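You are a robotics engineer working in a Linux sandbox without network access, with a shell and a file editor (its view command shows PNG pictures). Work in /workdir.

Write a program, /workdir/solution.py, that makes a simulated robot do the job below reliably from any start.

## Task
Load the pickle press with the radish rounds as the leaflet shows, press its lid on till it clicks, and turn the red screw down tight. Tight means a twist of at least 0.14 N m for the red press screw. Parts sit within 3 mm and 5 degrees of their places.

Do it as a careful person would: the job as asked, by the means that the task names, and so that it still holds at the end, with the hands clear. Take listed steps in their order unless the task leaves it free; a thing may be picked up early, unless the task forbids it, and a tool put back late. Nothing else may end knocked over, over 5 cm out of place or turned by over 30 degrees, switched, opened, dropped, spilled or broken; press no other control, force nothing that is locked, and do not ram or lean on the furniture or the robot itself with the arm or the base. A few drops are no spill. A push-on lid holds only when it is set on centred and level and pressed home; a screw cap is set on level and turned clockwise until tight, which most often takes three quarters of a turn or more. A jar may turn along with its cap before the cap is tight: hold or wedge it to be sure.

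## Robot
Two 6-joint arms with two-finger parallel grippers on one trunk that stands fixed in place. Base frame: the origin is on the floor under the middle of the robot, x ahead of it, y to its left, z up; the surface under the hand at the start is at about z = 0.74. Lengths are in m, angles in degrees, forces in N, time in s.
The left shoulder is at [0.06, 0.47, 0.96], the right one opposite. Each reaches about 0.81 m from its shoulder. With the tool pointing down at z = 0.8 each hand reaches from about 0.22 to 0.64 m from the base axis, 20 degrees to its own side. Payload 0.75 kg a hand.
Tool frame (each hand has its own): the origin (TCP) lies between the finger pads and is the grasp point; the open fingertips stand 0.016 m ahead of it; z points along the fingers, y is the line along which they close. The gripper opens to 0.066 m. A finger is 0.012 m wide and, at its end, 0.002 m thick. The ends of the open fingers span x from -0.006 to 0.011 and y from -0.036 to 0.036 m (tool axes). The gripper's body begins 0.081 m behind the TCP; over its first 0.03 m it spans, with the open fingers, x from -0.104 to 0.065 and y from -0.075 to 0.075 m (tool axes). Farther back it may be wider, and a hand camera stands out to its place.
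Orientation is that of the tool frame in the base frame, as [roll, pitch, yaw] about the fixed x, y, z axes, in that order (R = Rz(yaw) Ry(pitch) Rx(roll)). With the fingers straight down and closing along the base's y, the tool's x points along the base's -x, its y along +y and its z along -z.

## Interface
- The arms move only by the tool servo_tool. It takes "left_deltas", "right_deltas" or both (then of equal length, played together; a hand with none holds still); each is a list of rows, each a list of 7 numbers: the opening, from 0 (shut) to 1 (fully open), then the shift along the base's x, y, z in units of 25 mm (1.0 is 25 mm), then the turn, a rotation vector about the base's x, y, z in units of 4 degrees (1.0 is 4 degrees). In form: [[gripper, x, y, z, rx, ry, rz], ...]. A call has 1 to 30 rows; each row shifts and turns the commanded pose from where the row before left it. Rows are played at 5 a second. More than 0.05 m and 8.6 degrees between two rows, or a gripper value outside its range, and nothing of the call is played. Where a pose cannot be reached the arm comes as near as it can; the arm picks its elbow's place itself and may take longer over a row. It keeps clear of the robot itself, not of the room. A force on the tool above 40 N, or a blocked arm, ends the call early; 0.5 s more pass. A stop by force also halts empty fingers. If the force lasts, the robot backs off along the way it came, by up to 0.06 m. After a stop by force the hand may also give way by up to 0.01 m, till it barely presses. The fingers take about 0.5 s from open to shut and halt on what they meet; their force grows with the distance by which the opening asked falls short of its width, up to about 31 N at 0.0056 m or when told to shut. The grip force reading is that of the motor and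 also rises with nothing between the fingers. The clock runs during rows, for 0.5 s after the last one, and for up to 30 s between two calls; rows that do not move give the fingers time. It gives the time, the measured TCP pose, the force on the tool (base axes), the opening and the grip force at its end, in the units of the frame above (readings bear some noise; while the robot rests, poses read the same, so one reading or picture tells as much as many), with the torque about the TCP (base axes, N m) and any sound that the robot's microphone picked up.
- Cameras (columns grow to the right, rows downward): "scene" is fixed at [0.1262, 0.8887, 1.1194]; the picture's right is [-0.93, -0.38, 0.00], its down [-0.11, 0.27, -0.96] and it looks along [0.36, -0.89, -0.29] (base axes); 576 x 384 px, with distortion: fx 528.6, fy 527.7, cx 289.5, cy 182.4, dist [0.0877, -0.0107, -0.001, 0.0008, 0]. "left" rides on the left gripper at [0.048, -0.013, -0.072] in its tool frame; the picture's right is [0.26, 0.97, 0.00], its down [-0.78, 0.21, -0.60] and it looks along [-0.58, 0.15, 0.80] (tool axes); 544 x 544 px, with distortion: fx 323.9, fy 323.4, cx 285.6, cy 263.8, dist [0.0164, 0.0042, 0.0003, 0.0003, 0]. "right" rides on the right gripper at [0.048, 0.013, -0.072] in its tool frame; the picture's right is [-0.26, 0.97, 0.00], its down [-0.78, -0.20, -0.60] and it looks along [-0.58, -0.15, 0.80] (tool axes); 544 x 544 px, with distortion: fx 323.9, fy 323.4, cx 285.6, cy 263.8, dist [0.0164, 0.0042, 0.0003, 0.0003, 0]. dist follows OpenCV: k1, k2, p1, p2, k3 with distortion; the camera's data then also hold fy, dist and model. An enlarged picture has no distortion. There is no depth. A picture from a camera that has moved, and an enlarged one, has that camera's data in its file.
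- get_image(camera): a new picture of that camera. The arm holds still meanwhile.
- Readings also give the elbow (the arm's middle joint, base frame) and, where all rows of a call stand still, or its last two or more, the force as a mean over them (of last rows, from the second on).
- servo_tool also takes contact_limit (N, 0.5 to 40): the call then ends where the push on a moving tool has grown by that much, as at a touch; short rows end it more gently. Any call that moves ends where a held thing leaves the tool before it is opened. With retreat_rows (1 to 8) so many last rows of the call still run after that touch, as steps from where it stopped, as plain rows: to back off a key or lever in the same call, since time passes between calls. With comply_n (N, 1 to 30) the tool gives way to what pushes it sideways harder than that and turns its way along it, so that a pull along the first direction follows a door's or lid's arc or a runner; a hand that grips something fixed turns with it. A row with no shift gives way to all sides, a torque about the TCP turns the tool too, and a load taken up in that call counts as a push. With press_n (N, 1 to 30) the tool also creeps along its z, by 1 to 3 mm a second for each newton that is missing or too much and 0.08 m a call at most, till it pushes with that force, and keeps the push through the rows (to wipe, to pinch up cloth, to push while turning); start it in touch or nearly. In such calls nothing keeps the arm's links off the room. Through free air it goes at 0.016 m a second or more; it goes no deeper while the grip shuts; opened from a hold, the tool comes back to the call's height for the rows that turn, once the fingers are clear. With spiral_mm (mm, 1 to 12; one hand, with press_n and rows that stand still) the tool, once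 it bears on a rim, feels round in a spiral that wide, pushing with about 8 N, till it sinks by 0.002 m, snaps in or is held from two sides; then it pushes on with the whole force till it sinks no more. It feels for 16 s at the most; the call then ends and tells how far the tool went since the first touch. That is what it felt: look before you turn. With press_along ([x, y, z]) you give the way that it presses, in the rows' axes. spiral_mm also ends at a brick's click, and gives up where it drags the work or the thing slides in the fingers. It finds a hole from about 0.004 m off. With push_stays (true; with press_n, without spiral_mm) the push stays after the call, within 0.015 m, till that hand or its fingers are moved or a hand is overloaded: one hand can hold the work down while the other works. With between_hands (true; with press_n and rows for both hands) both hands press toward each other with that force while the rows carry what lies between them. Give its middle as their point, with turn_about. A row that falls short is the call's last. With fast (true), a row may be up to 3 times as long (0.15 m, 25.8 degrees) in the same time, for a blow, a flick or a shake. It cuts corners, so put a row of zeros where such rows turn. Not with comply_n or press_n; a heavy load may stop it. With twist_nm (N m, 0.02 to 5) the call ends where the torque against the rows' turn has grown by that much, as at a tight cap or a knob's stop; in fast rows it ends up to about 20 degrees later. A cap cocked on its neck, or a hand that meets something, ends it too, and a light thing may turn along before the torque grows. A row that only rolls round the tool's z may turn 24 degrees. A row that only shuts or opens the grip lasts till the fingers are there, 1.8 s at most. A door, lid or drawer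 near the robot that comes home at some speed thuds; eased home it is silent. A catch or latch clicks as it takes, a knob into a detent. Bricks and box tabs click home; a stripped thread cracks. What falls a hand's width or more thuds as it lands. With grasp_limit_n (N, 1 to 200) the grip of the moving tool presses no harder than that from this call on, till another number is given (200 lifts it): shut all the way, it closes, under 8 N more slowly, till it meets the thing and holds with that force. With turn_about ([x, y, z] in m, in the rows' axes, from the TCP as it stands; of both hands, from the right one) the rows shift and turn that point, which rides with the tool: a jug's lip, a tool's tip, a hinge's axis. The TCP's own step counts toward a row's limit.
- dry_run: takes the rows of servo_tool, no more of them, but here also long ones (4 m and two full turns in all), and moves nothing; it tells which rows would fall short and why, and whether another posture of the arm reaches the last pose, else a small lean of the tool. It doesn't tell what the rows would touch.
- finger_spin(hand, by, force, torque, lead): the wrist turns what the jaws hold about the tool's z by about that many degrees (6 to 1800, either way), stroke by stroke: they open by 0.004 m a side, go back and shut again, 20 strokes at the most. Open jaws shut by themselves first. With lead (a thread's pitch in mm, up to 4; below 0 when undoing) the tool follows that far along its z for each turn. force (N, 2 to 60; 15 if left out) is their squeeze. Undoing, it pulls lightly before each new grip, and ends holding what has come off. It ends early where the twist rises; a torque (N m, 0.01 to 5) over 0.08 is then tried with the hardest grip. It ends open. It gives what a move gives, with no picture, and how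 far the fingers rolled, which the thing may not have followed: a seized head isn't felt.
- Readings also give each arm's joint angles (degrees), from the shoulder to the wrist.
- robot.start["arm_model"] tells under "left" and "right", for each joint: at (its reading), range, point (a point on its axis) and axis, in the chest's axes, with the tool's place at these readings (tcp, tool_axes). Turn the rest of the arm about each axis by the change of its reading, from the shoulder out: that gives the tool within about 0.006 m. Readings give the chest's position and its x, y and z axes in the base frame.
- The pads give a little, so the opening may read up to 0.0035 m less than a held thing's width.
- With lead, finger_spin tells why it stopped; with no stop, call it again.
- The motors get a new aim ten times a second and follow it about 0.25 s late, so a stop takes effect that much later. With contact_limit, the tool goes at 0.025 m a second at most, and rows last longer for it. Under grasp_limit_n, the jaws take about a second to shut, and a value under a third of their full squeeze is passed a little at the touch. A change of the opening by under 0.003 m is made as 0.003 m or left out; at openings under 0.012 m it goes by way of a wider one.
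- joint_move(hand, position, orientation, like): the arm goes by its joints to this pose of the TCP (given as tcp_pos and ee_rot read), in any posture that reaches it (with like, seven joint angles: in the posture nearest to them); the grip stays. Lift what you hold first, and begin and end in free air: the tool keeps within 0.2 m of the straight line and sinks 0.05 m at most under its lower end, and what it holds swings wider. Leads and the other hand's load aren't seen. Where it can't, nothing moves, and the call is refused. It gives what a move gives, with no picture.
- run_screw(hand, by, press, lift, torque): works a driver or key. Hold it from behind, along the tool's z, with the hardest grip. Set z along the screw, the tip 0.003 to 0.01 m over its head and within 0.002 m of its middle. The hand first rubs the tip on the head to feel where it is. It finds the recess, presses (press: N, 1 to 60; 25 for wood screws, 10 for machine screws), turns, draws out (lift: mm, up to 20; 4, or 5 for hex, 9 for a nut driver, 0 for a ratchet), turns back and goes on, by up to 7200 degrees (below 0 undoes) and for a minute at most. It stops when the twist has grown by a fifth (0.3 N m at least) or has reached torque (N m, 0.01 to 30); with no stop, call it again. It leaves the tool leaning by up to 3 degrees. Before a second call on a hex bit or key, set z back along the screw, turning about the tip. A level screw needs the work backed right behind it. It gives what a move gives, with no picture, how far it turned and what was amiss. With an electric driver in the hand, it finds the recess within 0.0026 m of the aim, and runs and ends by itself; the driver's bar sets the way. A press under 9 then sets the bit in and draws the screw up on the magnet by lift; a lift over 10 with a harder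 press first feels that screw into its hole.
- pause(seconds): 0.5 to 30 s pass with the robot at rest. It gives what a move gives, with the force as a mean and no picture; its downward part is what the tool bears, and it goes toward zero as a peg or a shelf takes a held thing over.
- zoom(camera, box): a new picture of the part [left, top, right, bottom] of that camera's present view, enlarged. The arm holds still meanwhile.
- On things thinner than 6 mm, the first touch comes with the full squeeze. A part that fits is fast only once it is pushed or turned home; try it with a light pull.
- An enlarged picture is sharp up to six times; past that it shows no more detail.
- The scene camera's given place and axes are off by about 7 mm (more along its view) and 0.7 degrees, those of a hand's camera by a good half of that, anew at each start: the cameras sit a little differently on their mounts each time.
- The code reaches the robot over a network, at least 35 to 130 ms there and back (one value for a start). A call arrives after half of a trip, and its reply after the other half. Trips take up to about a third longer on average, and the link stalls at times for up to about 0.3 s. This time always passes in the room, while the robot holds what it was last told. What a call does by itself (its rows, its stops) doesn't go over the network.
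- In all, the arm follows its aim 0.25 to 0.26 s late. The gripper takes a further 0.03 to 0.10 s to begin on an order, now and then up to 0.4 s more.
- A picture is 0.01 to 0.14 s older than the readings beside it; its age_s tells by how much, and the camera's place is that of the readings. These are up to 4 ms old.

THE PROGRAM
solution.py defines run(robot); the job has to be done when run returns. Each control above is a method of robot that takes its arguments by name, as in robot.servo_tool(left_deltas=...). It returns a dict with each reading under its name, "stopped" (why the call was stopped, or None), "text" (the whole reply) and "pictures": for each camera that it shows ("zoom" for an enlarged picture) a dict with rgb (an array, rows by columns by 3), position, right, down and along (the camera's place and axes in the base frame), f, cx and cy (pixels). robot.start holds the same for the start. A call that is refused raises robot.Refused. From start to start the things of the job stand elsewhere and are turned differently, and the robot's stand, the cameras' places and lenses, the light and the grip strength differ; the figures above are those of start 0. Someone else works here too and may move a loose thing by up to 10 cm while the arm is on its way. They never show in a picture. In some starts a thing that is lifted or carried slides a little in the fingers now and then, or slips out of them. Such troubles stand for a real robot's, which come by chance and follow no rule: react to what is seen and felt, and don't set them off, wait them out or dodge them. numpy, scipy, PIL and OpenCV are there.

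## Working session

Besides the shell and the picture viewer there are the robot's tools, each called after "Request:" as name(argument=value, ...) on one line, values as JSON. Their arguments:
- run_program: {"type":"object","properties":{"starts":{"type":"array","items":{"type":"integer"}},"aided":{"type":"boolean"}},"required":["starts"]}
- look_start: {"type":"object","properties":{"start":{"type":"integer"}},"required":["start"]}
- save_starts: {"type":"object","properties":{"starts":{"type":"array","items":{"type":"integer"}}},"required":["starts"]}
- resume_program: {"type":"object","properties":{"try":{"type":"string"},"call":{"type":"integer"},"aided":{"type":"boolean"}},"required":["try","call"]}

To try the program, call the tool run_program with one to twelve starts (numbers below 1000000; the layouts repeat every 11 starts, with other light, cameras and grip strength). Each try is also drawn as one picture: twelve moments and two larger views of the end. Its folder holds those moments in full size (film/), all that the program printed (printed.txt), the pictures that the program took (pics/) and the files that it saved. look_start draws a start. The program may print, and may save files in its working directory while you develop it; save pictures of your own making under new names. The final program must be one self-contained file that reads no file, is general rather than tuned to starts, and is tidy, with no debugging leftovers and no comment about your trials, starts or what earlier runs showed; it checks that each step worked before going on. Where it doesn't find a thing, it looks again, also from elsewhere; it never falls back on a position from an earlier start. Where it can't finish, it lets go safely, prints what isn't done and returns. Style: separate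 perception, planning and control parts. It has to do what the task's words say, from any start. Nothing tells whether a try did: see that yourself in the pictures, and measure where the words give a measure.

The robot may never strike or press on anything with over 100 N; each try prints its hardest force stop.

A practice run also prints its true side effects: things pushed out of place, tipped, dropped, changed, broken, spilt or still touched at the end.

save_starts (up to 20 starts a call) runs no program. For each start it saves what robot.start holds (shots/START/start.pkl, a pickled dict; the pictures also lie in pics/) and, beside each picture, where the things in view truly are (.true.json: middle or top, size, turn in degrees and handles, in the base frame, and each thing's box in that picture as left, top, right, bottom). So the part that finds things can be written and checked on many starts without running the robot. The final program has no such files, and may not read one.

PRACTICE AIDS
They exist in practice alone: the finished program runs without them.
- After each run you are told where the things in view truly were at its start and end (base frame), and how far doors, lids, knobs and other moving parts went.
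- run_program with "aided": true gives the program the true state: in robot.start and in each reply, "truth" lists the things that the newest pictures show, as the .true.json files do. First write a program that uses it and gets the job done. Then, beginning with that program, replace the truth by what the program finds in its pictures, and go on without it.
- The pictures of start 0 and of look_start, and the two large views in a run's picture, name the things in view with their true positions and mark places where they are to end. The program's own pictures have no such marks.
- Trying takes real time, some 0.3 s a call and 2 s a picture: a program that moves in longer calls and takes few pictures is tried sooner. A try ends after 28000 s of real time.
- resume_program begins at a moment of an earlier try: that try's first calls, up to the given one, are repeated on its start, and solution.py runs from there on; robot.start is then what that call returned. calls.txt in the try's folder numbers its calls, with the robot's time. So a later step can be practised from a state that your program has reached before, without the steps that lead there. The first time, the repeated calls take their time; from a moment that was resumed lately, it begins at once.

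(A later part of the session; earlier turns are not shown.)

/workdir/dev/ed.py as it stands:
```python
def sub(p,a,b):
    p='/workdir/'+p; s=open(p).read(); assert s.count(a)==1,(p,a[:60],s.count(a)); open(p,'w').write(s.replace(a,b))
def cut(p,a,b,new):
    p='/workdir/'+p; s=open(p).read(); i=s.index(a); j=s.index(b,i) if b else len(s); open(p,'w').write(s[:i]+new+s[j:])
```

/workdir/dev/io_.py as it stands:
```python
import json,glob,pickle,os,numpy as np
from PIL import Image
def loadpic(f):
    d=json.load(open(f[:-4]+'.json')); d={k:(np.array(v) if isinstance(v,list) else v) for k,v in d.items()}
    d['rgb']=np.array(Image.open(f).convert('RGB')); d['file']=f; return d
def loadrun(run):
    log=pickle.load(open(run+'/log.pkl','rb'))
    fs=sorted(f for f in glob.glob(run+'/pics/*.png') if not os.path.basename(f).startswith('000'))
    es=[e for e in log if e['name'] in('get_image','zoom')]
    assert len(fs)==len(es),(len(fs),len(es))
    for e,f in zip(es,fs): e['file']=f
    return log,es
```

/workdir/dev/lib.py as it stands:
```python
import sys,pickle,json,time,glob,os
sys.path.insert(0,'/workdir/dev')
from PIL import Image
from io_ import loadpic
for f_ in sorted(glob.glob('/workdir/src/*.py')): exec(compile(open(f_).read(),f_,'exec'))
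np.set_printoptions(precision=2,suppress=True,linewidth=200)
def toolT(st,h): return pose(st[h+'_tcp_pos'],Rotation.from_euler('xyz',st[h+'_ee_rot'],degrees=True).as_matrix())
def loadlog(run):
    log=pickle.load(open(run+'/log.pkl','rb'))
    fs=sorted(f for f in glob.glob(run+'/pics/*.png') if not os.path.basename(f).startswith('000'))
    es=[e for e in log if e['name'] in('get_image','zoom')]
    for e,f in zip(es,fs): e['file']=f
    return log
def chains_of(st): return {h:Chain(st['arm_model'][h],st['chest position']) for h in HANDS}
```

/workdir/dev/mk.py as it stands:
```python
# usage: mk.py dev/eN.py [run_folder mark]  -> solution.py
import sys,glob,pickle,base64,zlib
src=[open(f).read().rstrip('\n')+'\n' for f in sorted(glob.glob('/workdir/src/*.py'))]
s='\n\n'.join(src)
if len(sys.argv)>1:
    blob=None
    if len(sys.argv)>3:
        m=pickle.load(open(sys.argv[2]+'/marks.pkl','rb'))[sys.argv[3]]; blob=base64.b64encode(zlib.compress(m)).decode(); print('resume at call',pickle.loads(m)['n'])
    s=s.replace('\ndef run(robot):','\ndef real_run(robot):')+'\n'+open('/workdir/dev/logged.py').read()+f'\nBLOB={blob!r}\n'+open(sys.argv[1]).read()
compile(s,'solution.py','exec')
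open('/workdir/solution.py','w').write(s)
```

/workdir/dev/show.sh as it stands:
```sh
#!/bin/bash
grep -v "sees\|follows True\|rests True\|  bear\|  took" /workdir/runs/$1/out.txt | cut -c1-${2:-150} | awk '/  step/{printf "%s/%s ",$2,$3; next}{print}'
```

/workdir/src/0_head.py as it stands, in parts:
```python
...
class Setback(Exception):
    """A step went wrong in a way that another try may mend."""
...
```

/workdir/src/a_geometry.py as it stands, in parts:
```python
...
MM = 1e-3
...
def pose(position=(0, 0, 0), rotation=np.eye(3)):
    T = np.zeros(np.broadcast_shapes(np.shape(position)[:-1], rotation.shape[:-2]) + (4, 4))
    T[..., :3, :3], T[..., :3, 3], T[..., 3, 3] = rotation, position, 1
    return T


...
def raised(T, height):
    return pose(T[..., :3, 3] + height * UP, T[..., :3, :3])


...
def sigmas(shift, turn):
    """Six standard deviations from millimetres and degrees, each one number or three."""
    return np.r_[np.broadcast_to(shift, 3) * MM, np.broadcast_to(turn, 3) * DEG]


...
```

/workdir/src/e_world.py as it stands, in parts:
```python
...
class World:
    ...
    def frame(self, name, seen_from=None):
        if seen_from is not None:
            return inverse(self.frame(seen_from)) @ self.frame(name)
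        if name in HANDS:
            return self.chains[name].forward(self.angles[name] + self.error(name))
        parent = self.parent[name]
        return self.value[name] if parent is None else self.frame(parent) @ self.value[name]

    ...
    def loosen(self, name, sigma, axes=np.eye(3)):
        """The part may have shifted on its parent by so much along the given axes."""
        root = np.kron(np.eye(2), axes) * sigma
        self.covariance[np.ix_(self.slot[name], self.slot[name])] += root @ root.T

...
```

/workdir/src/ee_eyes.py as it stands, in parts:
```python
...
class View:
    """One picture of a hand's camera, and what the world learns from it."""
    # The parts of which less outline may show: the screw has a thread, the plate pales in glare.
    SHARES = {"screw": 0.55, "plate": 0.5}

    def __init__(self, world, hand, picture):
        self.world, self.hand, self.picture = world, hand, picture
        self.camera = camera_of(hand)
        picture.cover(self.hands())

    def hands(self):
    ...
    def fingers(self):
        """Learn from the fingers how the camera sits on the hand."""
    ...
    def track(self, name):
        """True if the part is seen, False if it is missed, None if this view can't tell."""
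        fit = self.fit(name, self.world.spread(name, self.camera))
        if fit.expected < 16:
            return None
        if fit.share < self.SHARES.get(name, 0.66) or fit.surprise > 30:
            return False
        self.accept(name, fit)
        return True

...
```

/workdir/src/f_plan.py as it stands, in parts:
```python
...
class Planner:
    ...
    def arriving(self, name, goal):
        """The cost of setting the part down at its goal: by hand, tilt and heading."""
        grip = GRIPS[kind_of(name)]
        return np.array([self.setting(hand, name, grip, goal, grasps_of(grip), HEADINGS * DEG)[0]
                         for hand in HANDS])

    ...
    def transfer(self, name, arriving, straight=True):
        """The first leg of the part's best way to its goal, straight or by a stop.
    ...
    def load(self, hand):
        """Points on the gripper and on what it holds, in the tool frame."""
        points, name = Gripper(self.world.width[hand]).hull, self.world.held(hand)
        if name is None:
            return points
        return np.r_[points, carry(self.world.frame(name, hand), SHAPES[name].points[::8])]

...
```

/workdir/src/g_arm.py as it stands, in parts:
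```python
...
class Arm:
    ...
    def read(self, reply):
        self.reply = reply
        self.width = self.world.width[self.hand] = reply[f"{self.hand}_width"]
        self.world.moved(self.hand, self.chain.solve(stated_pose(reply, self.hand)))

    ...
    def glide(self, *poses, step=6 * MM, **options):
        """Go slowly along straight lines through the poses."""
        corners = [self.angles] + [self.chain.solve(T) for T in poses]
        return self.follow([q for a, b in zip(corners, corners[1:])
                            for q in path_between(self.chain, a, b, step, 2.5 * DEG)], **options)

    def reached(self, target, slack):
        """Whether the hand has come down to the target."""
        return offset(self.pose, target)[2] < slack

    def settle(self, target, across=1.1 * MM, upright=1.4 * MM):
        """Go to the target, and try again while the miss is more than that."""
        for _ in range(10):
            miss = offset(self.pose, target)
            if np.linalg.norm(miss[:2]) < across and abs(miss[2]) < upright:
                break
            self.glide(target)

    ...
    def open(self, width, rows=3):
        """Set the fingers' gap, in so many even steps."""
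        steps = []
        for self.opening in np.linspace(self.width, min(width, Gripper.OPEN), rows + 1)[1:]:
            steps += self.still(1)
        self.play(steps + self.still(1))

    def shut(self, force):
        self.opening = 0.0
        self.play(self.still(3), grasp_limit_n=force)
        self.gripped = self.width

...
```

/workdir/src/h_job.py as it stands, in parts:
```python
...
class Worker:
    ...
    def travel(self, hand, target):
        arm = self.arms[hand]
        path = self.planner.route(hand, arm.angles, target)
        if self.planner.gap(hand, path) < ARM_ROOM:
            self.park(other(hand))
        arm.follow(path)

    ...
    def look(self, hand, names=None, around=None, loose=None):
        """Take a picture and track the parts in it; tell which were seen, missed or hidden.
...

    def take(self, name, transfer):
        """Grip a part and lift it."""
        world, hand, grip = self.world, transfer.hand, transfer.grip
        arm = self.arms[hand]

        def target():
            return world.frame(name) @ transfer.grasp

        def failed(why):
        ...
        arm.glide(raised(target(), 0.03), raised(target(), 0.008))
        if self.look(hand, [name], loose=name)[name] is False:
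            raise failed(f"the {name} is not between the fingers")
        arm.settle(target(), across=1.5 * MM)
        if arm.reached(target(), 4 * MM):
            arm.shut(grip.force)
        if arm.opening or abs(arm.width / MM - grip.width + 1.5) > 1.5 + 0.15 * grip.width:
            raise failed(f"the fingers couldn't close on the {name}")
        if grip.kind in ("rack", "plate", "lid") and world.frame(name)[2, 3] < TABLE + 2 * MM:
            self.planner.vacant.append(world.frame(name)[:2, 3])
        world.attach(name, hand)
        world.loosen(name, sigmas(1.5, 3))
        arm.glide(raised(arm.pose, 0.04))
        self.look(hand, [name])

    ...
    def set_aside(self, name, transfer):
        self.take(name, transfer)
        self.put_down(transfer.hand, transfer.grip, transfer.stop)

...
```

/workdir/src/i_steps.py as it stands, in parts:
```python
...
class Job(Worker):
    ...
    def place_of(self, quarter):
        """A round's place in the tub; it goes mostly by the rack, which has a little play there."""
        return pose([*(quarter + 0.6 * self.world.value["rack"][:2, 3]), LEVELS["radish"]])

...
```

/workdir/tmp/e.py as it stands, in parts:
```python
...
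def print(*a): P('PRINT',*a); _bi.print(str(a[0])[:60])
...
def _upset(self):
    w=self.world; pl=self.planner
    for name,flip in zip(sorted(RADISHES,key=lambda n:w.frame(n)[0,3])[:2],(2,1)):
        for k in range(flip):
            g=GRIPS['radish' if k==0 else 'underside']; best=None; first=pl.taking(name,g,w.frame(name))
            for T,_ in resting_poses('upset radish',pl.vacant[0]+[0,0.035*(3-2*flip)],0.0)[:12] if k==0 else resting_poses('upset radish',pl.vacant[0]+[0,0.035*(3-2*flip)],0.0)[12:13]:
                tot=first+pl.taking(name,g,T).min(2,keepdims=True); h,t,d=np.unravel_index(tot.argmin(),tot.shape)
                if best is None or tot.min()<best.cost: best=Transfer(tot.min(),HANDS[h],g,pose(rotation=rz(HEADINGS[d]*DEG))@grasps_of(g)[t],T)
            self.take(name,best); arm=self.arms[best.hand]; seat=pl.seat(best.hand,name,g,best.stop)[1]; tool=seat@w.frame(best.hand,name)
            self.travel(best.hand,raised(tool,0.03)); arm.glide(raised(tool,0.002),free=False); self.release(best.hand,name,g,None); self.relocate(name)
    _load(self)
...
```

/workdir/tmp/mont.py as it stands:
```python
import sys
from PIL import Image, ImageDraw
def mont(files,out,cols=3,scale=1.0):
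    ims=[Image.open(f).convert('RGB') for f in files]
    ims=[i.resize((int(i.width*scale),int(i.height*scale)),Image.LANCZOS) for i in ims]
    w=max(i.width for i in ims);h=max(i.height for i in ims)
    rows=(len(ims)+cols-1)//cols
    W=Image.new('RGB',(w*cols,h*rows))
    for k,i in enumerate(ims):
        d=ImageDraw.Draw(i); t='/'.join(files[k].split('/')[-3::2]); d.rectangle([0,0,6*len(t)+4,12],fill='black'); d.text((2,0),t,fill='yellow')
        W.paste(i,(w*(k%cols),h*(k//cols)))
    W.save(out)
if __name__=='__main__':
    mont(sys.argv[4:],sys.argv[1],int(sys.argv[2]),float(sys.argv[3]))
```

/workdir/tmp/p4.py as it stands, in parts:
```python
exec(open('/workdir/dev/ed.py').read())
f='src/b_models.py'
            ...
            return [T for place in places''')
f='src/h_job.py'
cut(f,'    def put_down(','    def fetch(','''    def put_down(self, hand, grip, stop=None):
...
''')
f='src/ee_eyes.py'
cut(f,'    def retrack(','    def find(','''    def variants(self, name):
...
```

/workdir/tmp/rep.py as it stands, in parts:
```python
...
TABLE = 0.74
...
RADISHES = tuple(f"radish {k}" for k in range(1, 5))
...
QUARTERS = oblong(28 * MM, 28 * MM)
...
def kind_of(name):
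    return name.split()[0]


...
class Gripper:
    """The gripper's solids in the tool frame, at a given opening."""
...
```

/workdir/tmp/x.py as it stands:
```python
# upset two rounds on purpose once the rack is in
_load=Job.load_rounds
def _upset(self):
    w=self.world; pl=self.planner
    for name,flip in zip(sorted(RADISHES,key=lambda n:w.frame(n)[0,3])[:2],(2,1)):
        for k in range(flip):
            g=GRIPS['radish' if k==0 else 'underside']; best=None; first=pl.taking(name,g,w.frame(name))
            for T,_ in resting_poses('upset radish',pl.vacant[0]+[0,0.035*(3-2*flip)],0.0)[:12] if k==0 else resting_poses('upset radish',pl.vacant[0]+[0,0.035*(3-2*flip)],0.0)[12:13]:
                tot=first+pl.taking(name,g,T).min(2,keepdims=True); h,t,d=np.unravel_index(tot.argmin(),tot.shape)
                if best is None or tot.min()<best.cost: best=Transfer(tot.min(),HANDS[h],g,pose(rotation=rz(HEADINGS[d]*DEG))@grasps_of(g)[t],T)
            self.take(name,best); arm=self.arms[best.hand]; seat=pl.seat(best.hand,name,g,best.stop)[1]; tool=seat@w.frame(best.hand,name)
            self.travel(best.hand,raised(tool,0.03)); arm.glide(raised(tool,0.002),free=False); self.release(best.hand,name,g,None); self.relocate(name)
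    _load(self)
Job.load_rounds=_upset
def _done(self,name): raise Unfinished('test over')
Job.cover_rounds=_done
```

Request:
run_program(starts=[162,164,167], aided=true)

```text
start 162: the program ran to its end; ended at 121 s after 52 calls; force stops 1, the hardest at 40 N; side effects: none; picture: runs/041_start162/film.png
truly, at the start (base frame, m): pickle press tub middle [0.461, 0.049, 0.773], turned -90.0 degrees; drain rack middle [0.295, 0.044, 0.753], turned -83.0 degrees; pressure plate middle [0.313, 0.212, 0.751], turned -91.0 degrees; radish round middle [0.288, -0.072, 0.759], turned 30.0 degrees; radish round middle [0.462, -0.094, 0.759], turned 118.0 degrees; radish round middle [0.631, 0.167, 0.751], turned 95.0 degrees; radish round middle [0.551, -0.09, 0.759], turned -164.0 degrees; pickle press lid middle [0.445, 0.214, 0.757], turned -92.0 degrees; red press screw middle [0.634, 0.083, 0.761], turned -145.0 degrees; steel tea infuser middle [0.283, -0.18, 0.762], turned -90.0 degrees; screw holder middle [0.565, 0.12, 0.755], turned -90.0 degrees; tea ball middle [0.353, -0.18, 0.751], turned -90.0 degrees; blue guest cup middle [0.423, -0.18, 0.773], turned -90.0 degrees; radish dish middle [0.423, -0.072, 0.744], turned -95.0 degrees; wooden saucer middle [0.523, -0.18, 0.746], turned -90.0 degrees; pink napkin middle [0.367, -0.38, 0.746], its own corners [[0.253, -0.289, 0.744], [0.266, -0.533, 0.753], [0.369, -0.306, 0.745], [0.502, -0.274, 0.744]], 66% lying open
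truly, at the end (base frame, m): pickle press tub middle [0.46, 0.048, 0.773], turned -90.0 degrees; drain rack middle [0.46, 0.048, 0.757], turned -90.0 degrees; pressure plate middle [0.313, 0.212, 0.751], turned -91.0 degrees; radish round middle [0.288, -0.072, 0.759], turned 30.0 degrees; radish round middle [0.462, -0.094, 0.759], turned 118.0 degrees; radish round middle [0.631, 0.167, 0.751], turned 95.0 degrees; radish round middle [0.551, -0.09, 0.759], turned -164.0 degrees; pickle press lid middle [0.445, 0.214, 0.757], turned -92.0 degrees; red press screw middle [0.634, 0.083, 0.761], turned -145.0 degrees; pink napkin middle [0.367, -0.38, 0.746], its own corners [[0.253, -0.289, 0.744], [0.266, -0.533, 0.753], [0.369, -0.306, 0.745], [0.502, -0.274, 0.744]], 66% lying open; steel tea infuser middle [0.283, -0.18, 0.762], turned -90.0 degrees; tea ball middle [0.353, -0.18, 0.751], turned -90.0 degrees; blue guest cup middle [0.43, -0.177, 0.773], turned -89.0 degrees; wooden saucer middle [0.523, -0.18, 0.746], turned -90.0 degrees
Stopped: the right arm was stopped: stopped in row 8 (right

start 164: the program ran to its end; ended at 165 s after 61 calls; force stops 0; side effects: none; picture: runs/041_start164/film.png
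truly, at the start (base frame, m): pickle press tub middle [0.453, 0.095, 0.773], turned -90.0 degrees; drain rack middle [0.303, 0.104, 0.753], turned -92.0 degrees; pressure plate middle [0.285, 0.246, 0.751], turned 162.0 degrees; radish round middle [0.287, -0.057, 0.758], turned 60.0 degrees; radish round middle [0.361, -0.025, 0.759], turned -90.0 degrees; radish round middle [0.614, 0.081, 0.751], turned -164.0 degrees; radish round middle [0.545, -0.036, 0.755], turned 153.0 degrees; pickle press lid middle [0.454, 0.246, 0.757], turned -85.0 degrees; red press screw middle [0.595, 0.273, 0.761], turned 59.0 degrees; steel tea infuser middle [0.283, -0.13, 0.762], turned -90.0 degrees; tea ball middle [0.353, -0.13, 0.751], turned -90.0 degrees; blue guest cup middle [0.423, -0.13, 0.773], turned -90.0 degrees; radish dish middle [0.395, -0.025, 0.744], turned -90.0 degrees; wooden saucer middle [0.523, -0.13, 0.746], turned -90.0 degrees; pink napkin middle [0.367, -0.33, 0.746], its own corners [[0.253, -0.239, 0.744], [0.266, -0.483, 0.753], [0.369, -0.256, 0.745], [0.502, -0.224, 0.744]], 66% lying open; blue cup lid middle [0.62, -0.16, 0.755], turned -90.0 degrees
truly, at the end (base frame, m): pickle press tub middle [0.45, 0.097, 0.773], turned -90.0 degrees; drain rack middle [0.45, 0.097, 0.757], turned -90.0 degrees; pressure plate middle [0.285, 0.246, 0.751], turned 162.0 degrees; radish round middle [0.287, -0.057, 0.758], turned 60.0 degrees; radish round middle [0.361, -0.025, 0.759], turned -90.0 degrees; radish round middle [0.614, 0.081, 0.751], turned -164.0 degrees; radish round middle [0.545, -0.036, 0.755], turned 153.0 degrees; pickle press lid middle [0.454, 0.246, 0.757], turned -85.0 degrees; red press screw middle [0.595, 0.273,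 0.761], turned 59.0 degrees; pink napkin middle [0.367, -0.33, 0.746], its own corners [[0.253, -0.239, 0.744], [0.266, -0.483, 0.753], [0.369, -0.256, 0.745], [0.502, -0.224, 0.744]], 66% lying open; steel tea infuser middle [0.283, -0.13, 0.762], turned -90.0 degrees; tea ball middle [0.353, -0.13, 0.751], turned -90.0 degrees; blue guest cup middle [0.423, -0.13, 0.773], turned -90.0 degrees
Stopped: the radish 4 is not where it was. Not done: lay the

start 167: the program ran to its end; ended at 138 s after 55 calls; force stops 0; side effects: none; picture: runs/041_start167/film.png
truly, at the start (base frame, m): pickle press tub middle [0.454, -0.045, 0.773], turned -84.0 degrees; drain rack middle [0.29, -0.053, 0.753], turned -90.0 degrees; pressure plate middle [0.303, 0.091, 0.751], turned 165.0 degrees; radish round middle [0.288, -0.162, 0.759], turned -91.0 degrees; radish round middle [0.358, -0.181, 0.759], turned -21.0 degrees; radish round middle [0.426, -0.164, 0.759], turned -91.0 degrees; radish round middle [0.606, -0.183, 0.751], turned 175.0 degrees; pickle press lid middle [0.458, 0.105, 0.757], turned -96.0 degrees; red press screw middle [0.611, -0.1, 0.761], turned -22.0 degrees; blue guest cup middle [0.423, -0.28, 0.773], turned -90.0 degrees; steel tea infuser middle [0.283, -0.28, 0.762], turned -90.0 degrees; tea ball middle [0.353, -0.28, 0.751], turned -90.0 degrees; radish dish middle [0.392, -0.164, 0.744], turned -91.0 degrees; screw holder middle [0.565, 0.02, 0.755], turned -90.0 degrees; wooden saucer middle [0.523, -0.28, 0.746], turned -90.0 degrees; blue cup lid middle [0.62, -0.31, 0.755], turned -90.0 degrees
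truly, at the end (base frame, m): pickle press tub middle [0.454, -0.047, 0.773], turned -84.0 degrees; drain rack middle [0.455, -0.046, 0.757], turned -84.0 degrees; pressure plate middle [0.303, 0.091, 0.751], turned 165.0 degrees; radish round middle [0.288, -0.162, 0.759], turned -91.0 degrees; radish round middle [0.358, -0.181, 0.759], turned -21.0 degrees; radish round middle [0.426, -0.164, 0.759], turned -91.0 degrees; radish round middle [0.606, -0.183, 0.751], turned 175.0 degrees; pickle press lid middle [0.458, 0.105, 0.757], turned -96.0 degrees; red press screw middle [0.611, -0.1, 0.761], turned -22.0 degrees; steel tea infuser middle [0.283, -0.28, 0.762], turned -90.0 degrees; pink napkin middle [0.367, -0.48, 0.746], its own corners [[0.253, -0.389, 0.744], [0.267, -0.633, 0.753], [0.369, -0.406, 0.745], [0.502, -0.374, 0.744]], 66% lying open; tea ball middle [0.353, -0.28, 0.751], turned -90.0 degrees; blue guest cup middle [0.423, -0.28, 0.773], turned -90.0 degrees; radish dish middle [0.392, -0.164, 0.744], turned -91.0 degrees; wooden saucer middle [0.523, -0.28, 0.746], turned -90.0 degrees; blue cup lid middle [0.62, -0.31, 0.755], turned -90.0 degrees
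Stopped: the radish 1 is not between the fingers. Not done:
```

```bash
cd /workdir && export OMP_NUM_THREADS=1; for s in 162 164 167; do grep -A14 "TAKE radish" runs/041_start$s/out.txt | grep -v "sees [ltps]\|sees rack" | cut -c1-150 | head -12; done; python3 dev/replay.py runs/041_start164 52 53 54 55 >/dev/null; cp tmp/m.png tmp/a.png;  python3 dev/replay.py runs/041_start167 46 47 48 49 >/dev/null; cp tmp/m.png tmp/b.png; python3 tmp/mont.py tmp/m.png 2 0.8 tmp/a.png tmp/b.png
```

```text
[44] TAKE radish 2 3.5 right radish head -50 vert 49 stop
    [47] right sees radish 2: True 116/116 s=6 [ 0.5  1.8  1.7  0.6  1.1 -0.4]
  [48] servo_tool {'stopped': 'stopped in row 8 (right hand): the force on the tool passed its limit at 40 N (the readings are from after the stop); t
PRINT Stopped: the right arm was stopped: stopped in row 8 (right hand): the force on the tool passed its limit at 40 N (the readings are from after t
[48] LET_GO
  [49] servo_tool {'stops so far': '1, the hardest at 40 N'}
  [50] servo_tool {'stops so far': '1, the hardest at 40 N'}
  [51] servo_tool {'stops so far': '1, the hardest at 40 N'}
  [52] servo_tool {'stops so far': '1, the hardest at 40 N'}
END 52
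[55] TAKE radish 4 1.9 left radish head -100 vert 37 stop
    [57] left sees radish 4: False 80/125 s=6 [-1.4  1.6  0.1  0.9 -0.1 -1.1]
    [57] left sees radish 4: False 83/126 s=2 [-1.4  1.7 -0.3 -1.4 11.3 -0.4]
    [57] left sees radish 4: False 83/126 s=2 [-1.4  1.7 -0.3 -1.4 11.3 -0.4]
PRINT Stopped: the radish 4 is not where it was. Not done: lay the radish rounds on it; put the plate on them; see that the screw stays in reach; set 
[57] LET_GO
END 61
[44] TAKE radish 1 3.6 left radish head -110 vert 47 stop
    [48] left sees radish 1: True 116/127 s=3 [-2.3  0.1  0.3  1.1  0.2  0.7]
    [48] left sees radish 2: True 71/84 s=2 [-0.9  0.3 -0.4  1.1  0.1 -0.4]
    [50] left sees radish 1: False 77/132 s=5 [-0.5 -0.2 -0.  -0.9 -0.3  0.2]
    [50] left sees radish 1: False 73/128 s=0 [-0.5 -0.3  0.3 -1.7  3.3 -0.6]
    [50] left sees radish 1: False 73/128 s=0 [-0.5 -0.3  0.3 -1.7  3.3 -0.6]
PRINT Stopped: the radish 1 is not between the fingers. Not done: lay the radish rounds on it; put the plate on them; see that the screw stays in reac
[50] LET_GO
END 55
```

View /workdir/tmp/m.png

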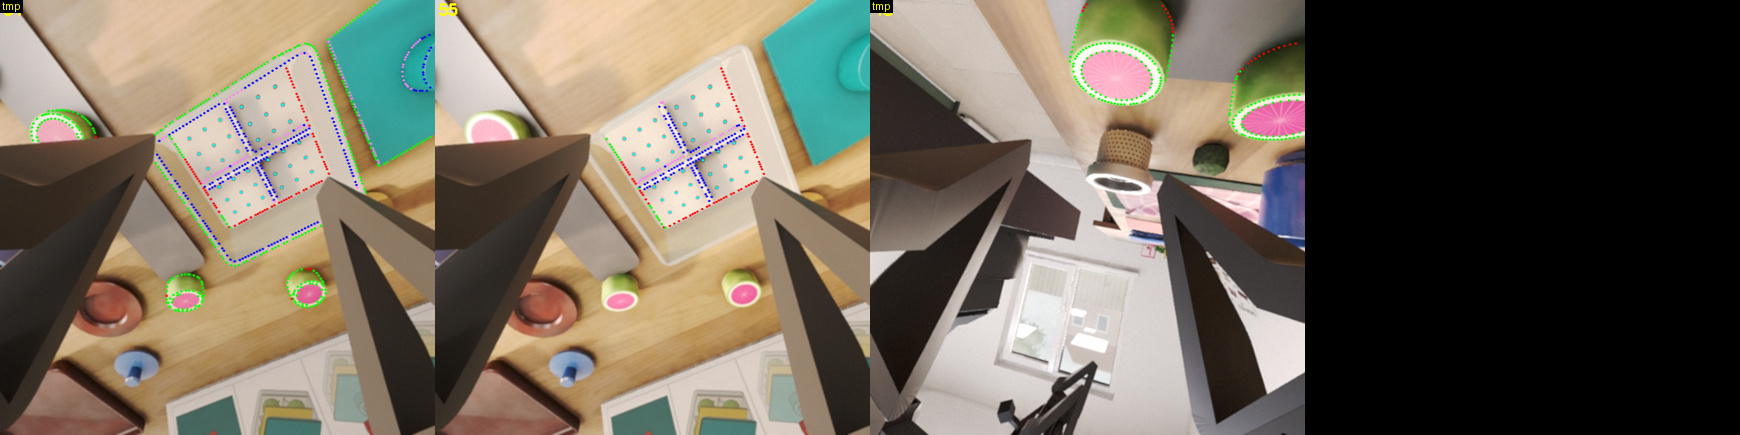

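```bash
cd /workdir && export OMP_NUM_THREADS=1; python3 dev/replay.py runs/041_start164 57 >/dev/null; cp tmp/m.png tmp/a.png;  python3 dev/replay.py runs/041_start167 50 >/dev/null; cp tmp/m.png tmp/b.png; python3 tmp/mont.py tmp/m.png 2 0.9 tmp/a.png tmp/b.png
```

```text
(no output)
```

View /workdir/tmp/m.png

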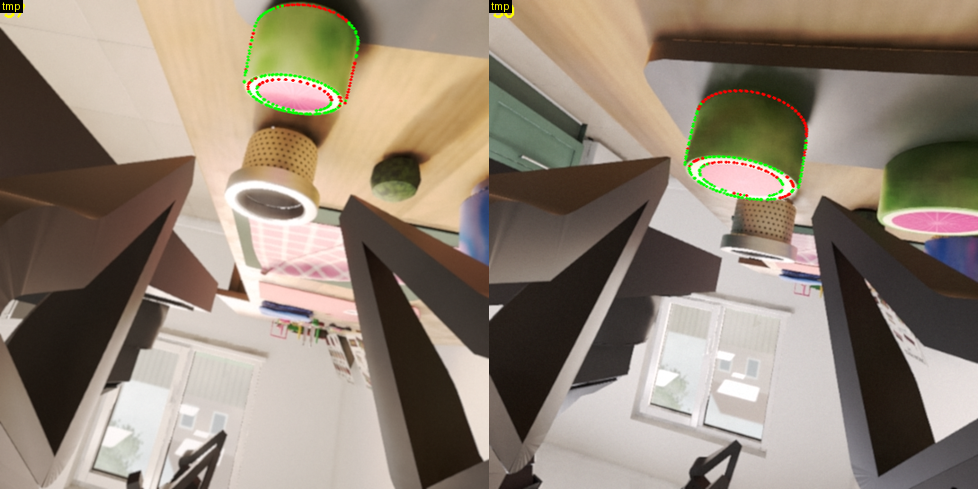

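```bash
cd /workdir && grep -h "TAKE" runs/040_*/out.txt runs/038_*/out.txt | awk '{for(i=1;i<=NF;i++) if($i=="vert") v=$(i+1); if (v>27) print}' | grep -v "plate" | sed 's/^\[[0-9]*\] TAKE //' | sort | awk '{printf "%s; ", $0} END{print ""}'; cat dev/t10.py | head -40
```

```text
lid 2.1 right lid head 30 vert 35 ; lid 2.1 right lid head 30 vert 35 ; radish 1 4.3 right radish head 50 vert 31 ; radish 1 4.4 right radish head 50 vert 30 ; radish 2 4.6 left radish head -60 vert 32 ; radish 2 4.6 left radish head -60 vert 33 ; radish 2 6.9 left radish head -60 vert 31 ; radish 2 8.6 left radish head -60 vert 32 ; screw 1.9 left screw head -150 vert 33 ; screw 1.9 left screw head -30 vert 33 ; screw 1.9 left screw head -90 vert 32 ; screw 1.9 left screw head -90 vert 33 ; screw 1.9 left screw head -90 vert 37 ; screw 1.9 left screw head 90 vert 33 ; screw 1.9 right screw head -90 vert 28 ; screw 10.7 left faces head -119 vert 43 stop; screw 11.9 right shank head 50 vert 42 stop; screw 2.0 left screw head -90 vert 34 ; screw 2.0 left screw head -90 vert 38 ; screw 2.0 right screw head -90 vert 28 ; screw 2.0 right screw head -90 vert 28 ; screw 2.0 right screw head 90 vert 28 ; screw 2.1 right screw head 150 vert 28 ; screw 3.4 right screw head 90 vert 40 ; screw 3.4 right screw head 90 vert 40 ; screw 3.5 right screw head 90 vert 41 ; screw 3.5 right screw head 90 vert 41 ; screw 3.6 left screw head 90 vert 35 ; screw 3.6 left screw head 90 vert 35 ; screw 4.4 right screw head -150 vert 45 ; screw 6.0 left faces head 150 vert 33 stop; screw 6.0 right faces head 30 vert 33 stop; screw 6.4 right faces head 30 vert 33 stop; 
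# random moves of one part: planner feasibility and clearance to the true clutter
exec(open('/workdir/dev/t3.py').read().split("if __name__=='__main__':\n  for L")[0])
def clutter_of(L):
    out={}; ty=[t for t in truth(L) if 'tub' in t['name']][0]['centre']; sh=np.array([.05,-.05]) if L==7 else np.array([0,{0:.15,3:.1,8:.1,9:.2,10:.15}.get(L,0)])
    def cyl(c,r,h): return np.concatenate([np.c_[circle(q*MM,24)+c,np.full(24,TABLE+z*MM)] for z in np.linspace(h,2,5) for q in (r,r/2)])
    for n,c,prof in [('holder',(.565,.02),[(26,5),(14,30)]),('cup',(.423,-.28),[(30,66)]),('infuser',(.283,-.28),[(26,44)]),('ball',(.353,-.28),[(11,22)]),('saucer',(.523,-.28),[(38,12)]),('cuplid',(.62,-.31),[(28,8),(7,30)])]:
        out[n]=(np.array(c)+sh,prof[0][0],np.concatenate([cyl(np.array(c)+sh,r,h) for r,h in prof]))
    return out
def staged(L,part):
    w=world_of(L); pl=Planner(w); tub=w.frame('tub')
    turn=yaw_of(w.frame('rack','tub')); goals={'rack':tub@pose(LEVELS['rack']*UP,rz(turn-wrap(turn,np.pi/2)))}
    goals.update({n:tub@pose([*q,LEVELS['radish']]) for n,q in zip(RADISHES,QUARTERS[[0,2,1,3]])}); goals.update({n:raised(tub,LEVELS[n]) for n in('plate','lid','screw')})
    for n,g in goals.items():
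        if n==part: break
        if 'radish' in n and 'radish' in part: continue
        if 'radish' not in n: pl.vacant.append(w.frame(n)[:2,3])
        w.value[n]=g
    return w,pl,goals
def touch(w,cl,part,t):
    T=w.frame(part)@t.grasp; g=Gripper((t.grip.width+14)*MM)
    return min((g.distance(carry(inverse(T),p)).min()/MM,n) for n,(c,r,p) in cl.items())
if __name__=='__main__':
    part,N=sys.argv[1],int(sys.argv[2]); rng=np.random.default_rng(1); res=[]
    for L in range(11):
        cl=clutter_of(L); line=f'{L}: '
        for k in range(N):
            p=part if part!='radish' else RADISHES[2+k%2]
            w,pl,goals=staged(L,p); T=w.frame(p); R={'screw':30,'radish':22}.get(part,70)
            while k>(part=='radish'):
                d=rng.uniform(.04,.1)*rz(rng.uniform(0,7))[:2,0]; c=carry(T,[0,0,-.012*(part=='screw')])[:2]+d
                if c[0]<(.69 if L!=7 else .73)-.03*(R>30) and all(np.linalg.norm(c-a)>(r+R)*MM for a,r,_ in cl.values()) and np.linalg.norm(pl.obstacles(p)[:,:2]-c,axis=1).min()>R*MM:
                    if part=='screw':
                        T=resting_poses('screw',c,0)[12*rng.integers(2)][0]; T=pose([*c,0],rz(rng.uniform(0,7)))@pose([*-c,0])@T; T[:2,3]+=c-carry(T,[0,0,-.012])[:2]
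                    else: T=nudged(T,np.r_[d,0,0,0,rng.uniform(-.5,.5)])
                    w.value[p]=T; break
            t0=time.time(); t=pl.transfer(p,pl.arriving(p,raised(goals[p],.006*(part=='radish')))); gap,n=touch(w,cl,p,t)
            res.append((t.cost,gap,time.time()-t0))
            line+=f'{t.cost:.0f}'+(t.grip.kind[:2] if t.stop is not None else '')+(f'({T[0,3]:.2f},{T[1,3]:.2f})' if t.cost>15 else '')+(f'!{n}' if gap<1 and t.cost<99 else '')+' '
        print(line,flush=True)
    res=np.array(res); print('inf',np.isinf(res[:,0]).mean(),'touch',((res[:,1]<1)&np.isfinite(res[:,0])).mean(),'time',res[:,2].mean(),res[:,2].max())
```

```bash
cd /workdir && export OMP_NUM_THREADS=1; nproc; python3 dev/mk.py; (timeout 550 python3 dev/t10.py radish 10 > tmp/r.txt 2>&1 & timeout 550 python3 dev/t10.py screw 7 > tmp/s.txt 2>&1; wait); cat tmp/r.txt tmp/s.txt
```

```text
1
0: 4 7ra 4 7 4 7ra 4 6ra 4 inf(0.67,-0.02) 
1: 4 4 4 4 4 4 4!cup 5 4 4 
2: 4 4 4!cup 4 4 15ra 4 4 4 4 
3: 4 4 inf(0.54,-0.01) 3 4 4 9ra 3 inf(0.57,0.01) 3 
4: 4 7ra 4!cup 8ra 4 4 4 8ra 4 12ra 
5: 4 4 4 8ra 4 8ra 4 4 6 4 
6: 8ra 4 inf(0.62,-0.01) 8ra 4 6 inf(0.63,-0.01) 4 12ra 7ra 
7: 4 3 4 3 4 4 4 4 10ra 4 
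8: 4 6ra 5 8ra 5 8ra 5 8ra 5 6ra 
9: 4 9ra 9ra 11ra 4 5 4 inf(0.66,0.01) 10ra inf(0.64,0.02) 
10: 4 7ra 9ra 5 5 5!cup 5 5 inf(0.69,0.03) 6 
inf 0.07272727272727272 touch 0.03636363636363636 time 0.1145332314751365 0.1579275131225586
0: 5fa 6fa 5fa 5fa 2 3 3 
1: 5fa 5fa 5ri 5fa 5fa 4 6fa 
2: 3 3 8fa 18sc(0.63,-0.03) 5fa 8ri 2 
3: 6fa 7fa 7fa 5fa 6fa inf(0.65,0.02) 5fa 
4: 3 2 3 9ri 5fa 7fa 5fa 
5: inf(0.55,-0.02) 5fa 7fa 6 6fa 6fa inf(0.62,-0.01) 
6: 5fa 2 3!cup 2 5ri 5fa 2!cup 
7: 5 inf(0.70,-0.06) 8fa 5fa 3 6fa 6fa 
8: 4 7fa inf(0.65,0.01) 5 inf(0.67,0.05) 6fa 8fa 
9: 7fa 5fa 4 6fa 6fa 5fa 5fa 
10: 5fa 2 3 3 5fa 5 2 
inf 0.07792207792207792 touch 0.025974025974025976 time 0.7948340967104033 1.713085412979126
```

```bash
cd /workdir && export OMP_NUM_THREADS=1; cat > dev/moves.py <<'E'
exec(open('/workdir/dev/lib.py').read())
import re,glob
for run in sorted(sum([glob.glob(a) for a in sys.argv[1:]],[])):
    log=pickle.load(open(run+'/log.pkl','rb')); last={}; prev=None; out=open(run+'/out.txt').read()
    for e in log:
        if 'truth' not in e: continue
        if e['name']=='servo_tool' and 'grasp_limit_n' in e['args']: pass
        by=collections.defaultdict(list)
        for t in e['truth']:
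            if t.get('centre'): by[t['name']].append(t)
        for n,ts in by.items():
            old=last.get(n,[])
            for t in ts:
                c=np.array(t['centre'])
                if old and e['n']>17 and len(ts)==len(old):
                    o=min(old,key=lambda o:np.linalg.norm(np.array(o['centre'])-c)) if len(ts)==1 else None
                    if o is None:
                        gone=[o for o in old if min(np.linalg.norm(np.array(o['centre'])-x['centre']) for x in ts)>0.012]
                        if len(gone)!=1 or min(np.linalg.norm(np.array(o['centre'])-c) for o in old)<0.012: continue
                        o=gone[0]
                    d=c-o['centre']
                    if 0.012<np.linalg.norm(d)<0.11 and abs(d[2])<0.009 and c[2]<0.775 and e['name']=='servo_tool' and min(e['left_width'],e['right_width'])>0.015 and e['left_grip_force']<6 and e['right_grip_force']<6: print(run[5:],e['n'],n,o['centre'],np.round(d*1000),'yaw',o['yaw'],t['yaw'],'tilt',t['tilt'])
            last[n]=ts
E
python3 dev/moves.py 'runs/036_*' 'runs/038_*' 'runs/039_*' 'runs/040_*' 'runs/041_*' | cut -c1-130
```

```text
038_start143 92 radish round [0.312, 0.096, 0.751] [-49.   4.   0.] yaw 78.0 79.0 tilt 0
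040_start153 253 pressure plate [0.3, 0.102, 0.751] [10. 72.  0.] yaw -180.0 -179.0 tilt 0
040_start154 65 radish round [0.309, 0.094, 0.751] [-47. -20.   0.] yaw 82.0 88.0 tilt 0
040_start155 218 pressure plate [0.29, 0.115, 0.751] [ 38. -68.   0.] yaw -91.0 -92.0 tilt 0
040_start157 19 drain rack [0.298, 0.035, 0.753] [22. 21.  0.] yaw -81.0 -81.0 tilt 0
040_start161 391 pressure plate [0.351, -0.101, 0.751] [-10.  79.   0.] yaw -96.0 -95.0 tilt 0
```

```bash
cd /workdir && export OMP_NUM_THREADS=1; cat > tmp/p.py <<'E'
exec(open('dev/ed.py').read())
cut('src/h_job.py','''    def take(self, name, transfer):''','''        if grip.kind in ("rack", "plate", "lid") and''','''    def grip(self, name, transfer):
        """Come down on a part, looking at it twice, and shut the fingers."""
        world, hand, grip = self.world, transfer.hand, transfer.grip
        arm = self.arms[hand]

        def target():
            return world.frame(name) @ transfer.grasp

        arm.opening = min((grip.width + 14) * MM, Gripper.OPEN)
        self.travel(hand, raised(target(), 0.05))
        world.loosen(name, sigmas((1.5, 1.5, 0), (0, 0, 0 if name in RADISHES else 1.5)))
        if not self.look(hand, loose=name)[name]:
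            raise Setback(f"the {name} is not where it was")
        arm.glide(raised(target(), 0.03), raised(target(), 0.008))
        if self.look(hand, [name], loose=name)[name] is False:
            raise Setback(f"the {name} is not between the fingers")
        arm.settle(target(), across=1.5 * MM)
        if arm.reached(target(), 4 * MM):
            arm.shut(grip.force)
        if arm.opening or abs(arm.width / MM - grip.width + 1.5) > 1.5 + 0.15 * grip.width:
            raise Setback(f"the fingers couldn't close on the {name}")

    def take(self, name, transfer):
        """Grip a part and lift it."""
        world, hand, grip = self.world, transfer.hand, transfer.grip
        arm = self.arms[hand]
        if not np.isfinite(transfer.cost):
            raise Setback(f"no hand can bring the {name} to its place")
        try:
            self.grip(name, transfer)
        except Setback:
            self.planner.blocked.append(world.frame(name) @ transfer.grasp)
            raise
''')
cut('src/ee_eyes.py','''    # The parts of which less outline''','''
    def __init__(self, world, hand, picture)''','''    # The kinds of part of which less outline need show: glare and shade take much of it.
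    SHARES = {"screw": 0.55, "radish": 0.55, "plate": 0.5}
''')
sub('src/ee_eyes.py','self.SHARES.get(name, 0.66)','self.SHARES.get(kind_of(name), 0.66)')
sub('tmp/x.py','''        for k in range(flip):''','''        t=pl.transfer(name,pl.arriving(name,raised(w.frame('tub')@self.place_of(QUARTERS[0]),0.005)),straight=False); self.set_aside(name,t._replace(stop=pose([*(pl.vacant[0]+[0,0.035*(3-2*flip)]),TABLE])))
        for k in range(flip):''')
E
python3 tmp/p.py; (cat dev/full.py; echo 'DROPS=[]'; cat dev/chaos.py tmp/x.py) > tmp/e.py; python3 dev/mk.py tmp/e.py; python3 dev/replay.py runs/041_start162 47 2>&1 | tail -3
```

```text
replay ends at 48 servo_tool
```

Request:
run_program(starts=[162,164,167], aided=true)

```text
start 162: the program ran to its end; ended at 218 s after 87 calls; force stops 0; side effects: none; picture: runs/042_start162/film.png
truly, at the start (base frame, m): pickle press tub middle [0.461, 0.049, 0.773], turned -90.0 degrees; drain rack middle [0.295, 0.044, 0.753], turned -83.0 degrees; pressure plate middle [0.313, 0.212, 0.751], turned -91.0 degrees; radish round middle [0.288, -0.072, 0.759], turned 30.0 degrees; radish round middle [0.462, -0.094, 0.759], turned 118.0 degrees; radish round middle [0.631, 0.167, 0.751], turned 95.0 degrees; radish round middle [0.551, -0.09, 0.759], turned -164.0 degrees; pickle press lid middle [0.445, 0.214, 0.757], turned -92.0 degrees; red press screw middle [0.634, 0.083, 0.761], turned -145.0 degrees; steel tea infuser middle [0.283, -0.18, 0.762], turned -90.0 degrees; screw holder middle [0.565, 0.12, 0.755], turned -90.0 degrees; tea ball middle [0.353, -0.18, 0.751], turned -90.0 degrees; blue guest cup middle [0.423, -0.18, 0.773], turned -90.0 degrees; radish dish middle [0.423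, -0.072, 0.744], turned -95.0 degrees; wooden saucer middle [0.523, -0.18, 0.746], turned -90.0 degrees; pink napkin middle [0.367, -0.38, 0.746], its own corners [[0.253, -0.289, 0.744], [0.266, -0.533, 0.753], [0.369, -0.306, 0.745], [0.502, -0.274, 0.744]], 66% lying open
truly, at the end (base frame, m): pickle press tub middle [0.46, 0.05, 0.773], turned -90.0 degrees; drain rack middle [0.46, 0.05, 0.757], turned -90.0 degrees; pressure plate middle [0.313, 0.212, 0.751], turned -91.0 degrees; radish round middle [0.324, 0.048, 0.759], turned 90.0 degrees; radish round middle [0.462, -0.094, 0.759], turned 118.0 degrees; radish round middle [0.631, 0.167, 0.751], turned 95.0 degrees; radish round middle [0.551, -0.09, 0.759], turned -164.0 degrees; pickle press lid middle [0.445, 0.214, 0.757], turned -92.0 degrees; red press screw middle [0.634, 0.083, 0.761], turned -145.0 degrees; pink napkin middle [0.367, -0.38, 0.746], its own corners [[0.253, -0.289, 0.744], [0.266, -0.533, 0.753], [0.369, -0.306, 0.745], [0.502, -0.274, 0.744]], 66% lying open; steel tea infuser middle [0.283, -0.18, 0.762], turned -90.0 degrees; tea ball middle [0.353, -0.18, 0.751], turned -90.0 degrees; blue guest cup middle [0.423, -0.18, 0.773], turned -90.0 degrees; wooden saucer middle [0.523, -0.18, 0.746], turned -90.0 degrees
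the rack is not where it was; trying again
Stopped: the radish 2 is not where it was. Not done: lay the

start 164: the program ran to its end; ended at 814 s after 354 calls; force stops 0; side effects: none; picture: runs/042_start164/film.png
truly, at the start (base frame, m): pickle press tub middle [0.453, 0.095, 0.773], turned -90.0 degrees; drain rack middle [0.303, 0.104, 0.753], turned -92.0 degrees; pressure plate middle [0.285, 0.246, 0.751], turned 162.0 degrees; radish round middle [0.287, -0.057, 0.758], turned 60.0 degrees; radish round middle [0.361, -0.025, 0.759], turned -90.0 degrees; radish round middle [0.614, 0.081, 0.751], turned -164.0 degrees; radish round middle [0.545, -0.036, 0.755], turned 153.0 degrees; pickle press lid middle [0.454, 0.246, 0.757], turned -85.0 degrees; red press screw middle [0.595, 0.273, 0.761], turned 59.0 degrees; steel tea infuser middle [0.283, -0.13, 0.762], turned -90.0 degrees; tea ball middle [0.353, -0.13, 0.751], turned -90.0 degrees; blue guest cup middle [0.423, -0.13, 0.773], turned -90.0 degrees; radish dish middle [0.395, -0.025, 0.744], turned -90.0 degrees; wooden saucer middle [0.523, -0.13, 0.746], turned -90.0 degrees; pink napkin middle [0.367, -0.33, 0.746], its own corners [[0.253, -0.239, 0.744], [0.266, -0.483, 0.753], [0.369, -0.256, 0.745], [0.502, -0.224, 0.744]], 66% lying open; blue cup lid middle [0.62, -0.16, 0.755], turned -90.0 degrees
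truly, at the end (base frame, m): pickle press tub middle [0.452, 0.096, 0.773], turned -90.0 degrees; drain rack middle [0.452, 0.095, 0.756], turned -90.0 degrees; pressure plate middle [0.285, 0.246, 0.751], turned 162.0 degrees; radish round middle [0.48, 0.067, 0.761], turned 169.0 degrees; radish round middle [0.422, 0.124, 0.761], turned -135.0 degrees; radish round middle [0.48, 0.125, 0.761], turned -102.0 degrees; radish round middle [0.425, 0.067, 0.761], turned 150.0 degrees; pickle press lid middle [0.454, 0.246, 0.757], turned -85.0 degrees; red press screw middle [0.595, 0.273, 0.761], turned 59.0 degrees; pink napkin middle [0.367, -0.33, 0.746], its own corners [[0.253, -0.239, 0.744], [0.266, -0.483, 0.753], [0.369, -0.256, 0.745], [0.502, -0.224, 0.744]], 66% lying open; steel tea infuser middle [0.283, -0.13, 0.762], turned -90.0 degrees; tea ball middle [0.353, -0.13, 0.751], turned -90.0 degrees; blue guest cup middle [0.423, -0.13, 0.773], turned -90.0 degrees
the radish 2 slipped out of the fingers; trying again
Stopped: test over. Not done: put the plate on them; see tha

start 167: the program ran to its end; ended at 160 s after 70 calls; force stops 0; side effects: none; picture: runs/042_start167/film.png
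truly, at the start (base frame, m): pickle press tub middle [0.454, -0.045, 0.773], turned -84.0 degrees; drain rack middle [0.29, -0.053, 0.753], turned -90.0 degrees; pressure plate middle [0.303, 0.091, 0.751], turned 165.0 degrees; radish round middle [0.288, -0.162, 0.759], turned -91.0 degrees; radish round middle [0.358, -0.181, 0.759], turned -21.0 degrees; radish round middle [0.426, -0.164, 0.759], turned -91.0 degrees; radish round middle [0.606, -0.183, 0.751], turned 175.0 degrees; pickle press lid middle [0.458, 0.105, 0.757], turned -96.0 degrees; red press screw middle [0.611, -0.1, 0.761], turned -22.0 degrees; blue guest cup middle [0.423, -0.28, 0.773], turned -90.0 degrees; steel tea infuser middle [0.283, -0.28, 0.762], turned -90.0 degrees; tea ball middle [0.353, -0.28, 0.751], turned -90.0 degrees; radish dish middle [0.392, -0.164, 0.744], turned -91.0 degrees; screw holder middle [0.565, 0.02, 0.755], turned -90.0 degrees; wooden saucer middle [0.523, -0.28, 0.746], turned -90.0 degrees; blue cup lid middle [0.62, -0.31, 0.755], turned -90.0 degrees
truly, at the end (base frame, m): pickle press tub middle [0.455, -0.046, 0.773], turned -84.0 degrees; drain rack middle [0.455, -0.046, 0.757], turned -84.0 degrees; pressure plate middle [0.303, 0.091, 0.751], turned 165.0 degrees; radish round middle [0.291, -0.088, 0.751], turned -92.0 degrees; radish round middle [0.358, -0.181, 0.759], turned -21.0 degrees; radish round middle [0.426, -0.164, 0.759], turned -91.0 degrees; radish round middle [0.606, -0.183, 0.751], turned 175.0 degrees; pickle press lid middle [0.458, 0.105, 0.757], turned -96.0 degrees; red press screw middle [0.611, -0.1, 0.761], turned -22.0 degrees; steel tea infuser middle [0.283, -0.28, 0.762], turned -90.0 degrees; pink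 napkin middle [0.367, -0.48, 0.746], its own corners [[0.253, -0.389, 0.744], [0.267, -0.633, 0.753], [0.369, -0.406, 0.745], [0.502, -0.374, 0.744]], 66% lying open; tea ball middle [0.353, -0.28, 0.751], turned -90.0 degrees; blue guest cup middle [0.423, -0.28, 0.773], turned -90.0 degrees; radish dish middle [0.392, -0.164, 0.744], turned -91.0 degrees; wooden saucer middle [0.523, -0.28, 0.746], turned -90.0 degrees; blue cup lid middle [0.62, -0.31, 0.755], turned -90.0 degrees
Stopped: the radish 1 is not between the fingers. Not done:
```

```bash
cd /workdir && export OMP_NUM_THREADS=1; for s in 162 164 167; do echo == $s; bash dev/show.sh 042_start$s 130 | sed -n '/TAKE radish/,$p' | grep -v "^RAD\|inspect" | head -34; done; grep "sees radish" runs/042_start162/out.txt | tail -4;  grep "sees radish" runs/042_start167/out.txt | tail -4
```

```text
== 162
[49] TAKE radish 2 6.3 left radish head -10 vert 6 stop
[58] PUT_DOWN left
[64] TAKE radish 2 3.8 right radish head -80 vert 45 stop
[78] RELOCATE radish 2
[81]   found radish 2 [0.32 0.05 0.76] tilt 152 true [([0.324, 0.048, 0.759], 90.0, 90)]
[81] TAKE radish 2 0.3 left underside head 170 vert 13 stop
PRINT Stopped: the radish 2 is not where it was. Not done: lay the radish rounds on it; put the plate on them; see that the screw 
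[83] LET_GO
END 87
== 164
[49] TAKE radish 4 6.5 left radish head -80 vert 6 stop
[58] PUT_DOWN left
[64] TAKE radish 4 3.8 right radish head -40 vert 45 stop
[79] RELOCATE radish 4
[82]   found radish 4 [0.3  0.07 0.76] tilt 105 true [([0.3, 0.069, 0.759], -180.0, 90)]
[82] TAKE radish 4 2.7 left underside head -110 vert 38 stop
[95] RELOCATE radish 4
[97]   found radish 4 [0.3  0.07 0.76] tilt 156 true []
[97] TAKE radish 1 6.0 left radish head 0 vert 2 stop
[105] PUT_DOWN left
[111] TAKE radish 1 4.1 left radish head -100 vert 44 stop
[124] RELOCATE radish 1
[136] SURVEY
[141]   found radish 1 [0.3  0.14 0.77] tilt 95 true []
MARK lay_round radish 4 call 141
[141] TAKE radish 4 24.8 right underside head -160 vert 32 stop
[151] PUT_DOWN right
[158] TAKE radish 4 12.0 left radish head 40 vert 56 stop
[169] PUT_DOWN left
[176] TAKE radish 4 4.0 left radish head 80 vert 7 
[196] DRAG radish 4
MARK lay_round radish 1 call 236
[236] TAKE radish 1 10.3 left radish head 90 vert 48 stop
[245] PUT_DOWN left
[251] TAKE radish 1 3.4 left radish head -150 vert 4 
MARK lay_round radish 3 call 276
[276] TAKE radish 3 7.9 right radish head 20 vert 21 stop
[287] PUT_DOWN right
[293] TAKE radish 3 4.0 left radish head 0 vert 1 
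MARK lay_round radish 2 call 315
[315] TAKE radish 2 4.7 left radish head -40 vert 27 
  [323] servo_tool {'stopped': 'stopped in row 8 (left hand): the held thing left the tool; the commanded pose is now the measured
PRINT the radish 2 slipped out of the fingers; trying again
[324] LET_GO
== 167
[44] TAKE radish 1 6.3 right radish head 0 vert 2 stop
[53] PUT_DOWN right
[59] TAKE radish 1 3.8 left radish head -100 vert 45 stop
PRINT Stopped: the radish 1 is not between the fingers. Not done: lay the radish rounds on it; put the plate on them; see that the
[65] LET_GO
END 70
    [81] left sees radish 4: True 38/40 s=1 [-0.1 -0.  -0.  -0.5 -0.1 -0. ]
    [83] left sees radish 2: False 16/44 s=5 [-1.8 -3.   2.6 -2.2 -3.3  6.2]
    [83] left sees radish 2: False 24/46 s=7 [-4.6 -1.4  5.4  0.3 16.8  8. ]
    [83] left sees radish 2: False 24/46 s=7 [-4.6 -1.4  5.4  0.3 16.8  8. ]
    [63] left sees radish 3: True 43/51 s=8 [-0.1  0.9 -1.1 -0.8  0.   0.7]
    [65] left sees radish 1: False 62/133 s=11 [-0.1 -0.2 -1.1 -0.8  0.4  1. ]
    [65] left sees radish 1: False 66/131 s=0 [-0.  -0.1 -1.5 -1.4  4.   0.9]
    [65] left sees radish 1: False 66/131 s=0 [-0.  -0.1 -1.5 -1.4  4.   0.9]
```

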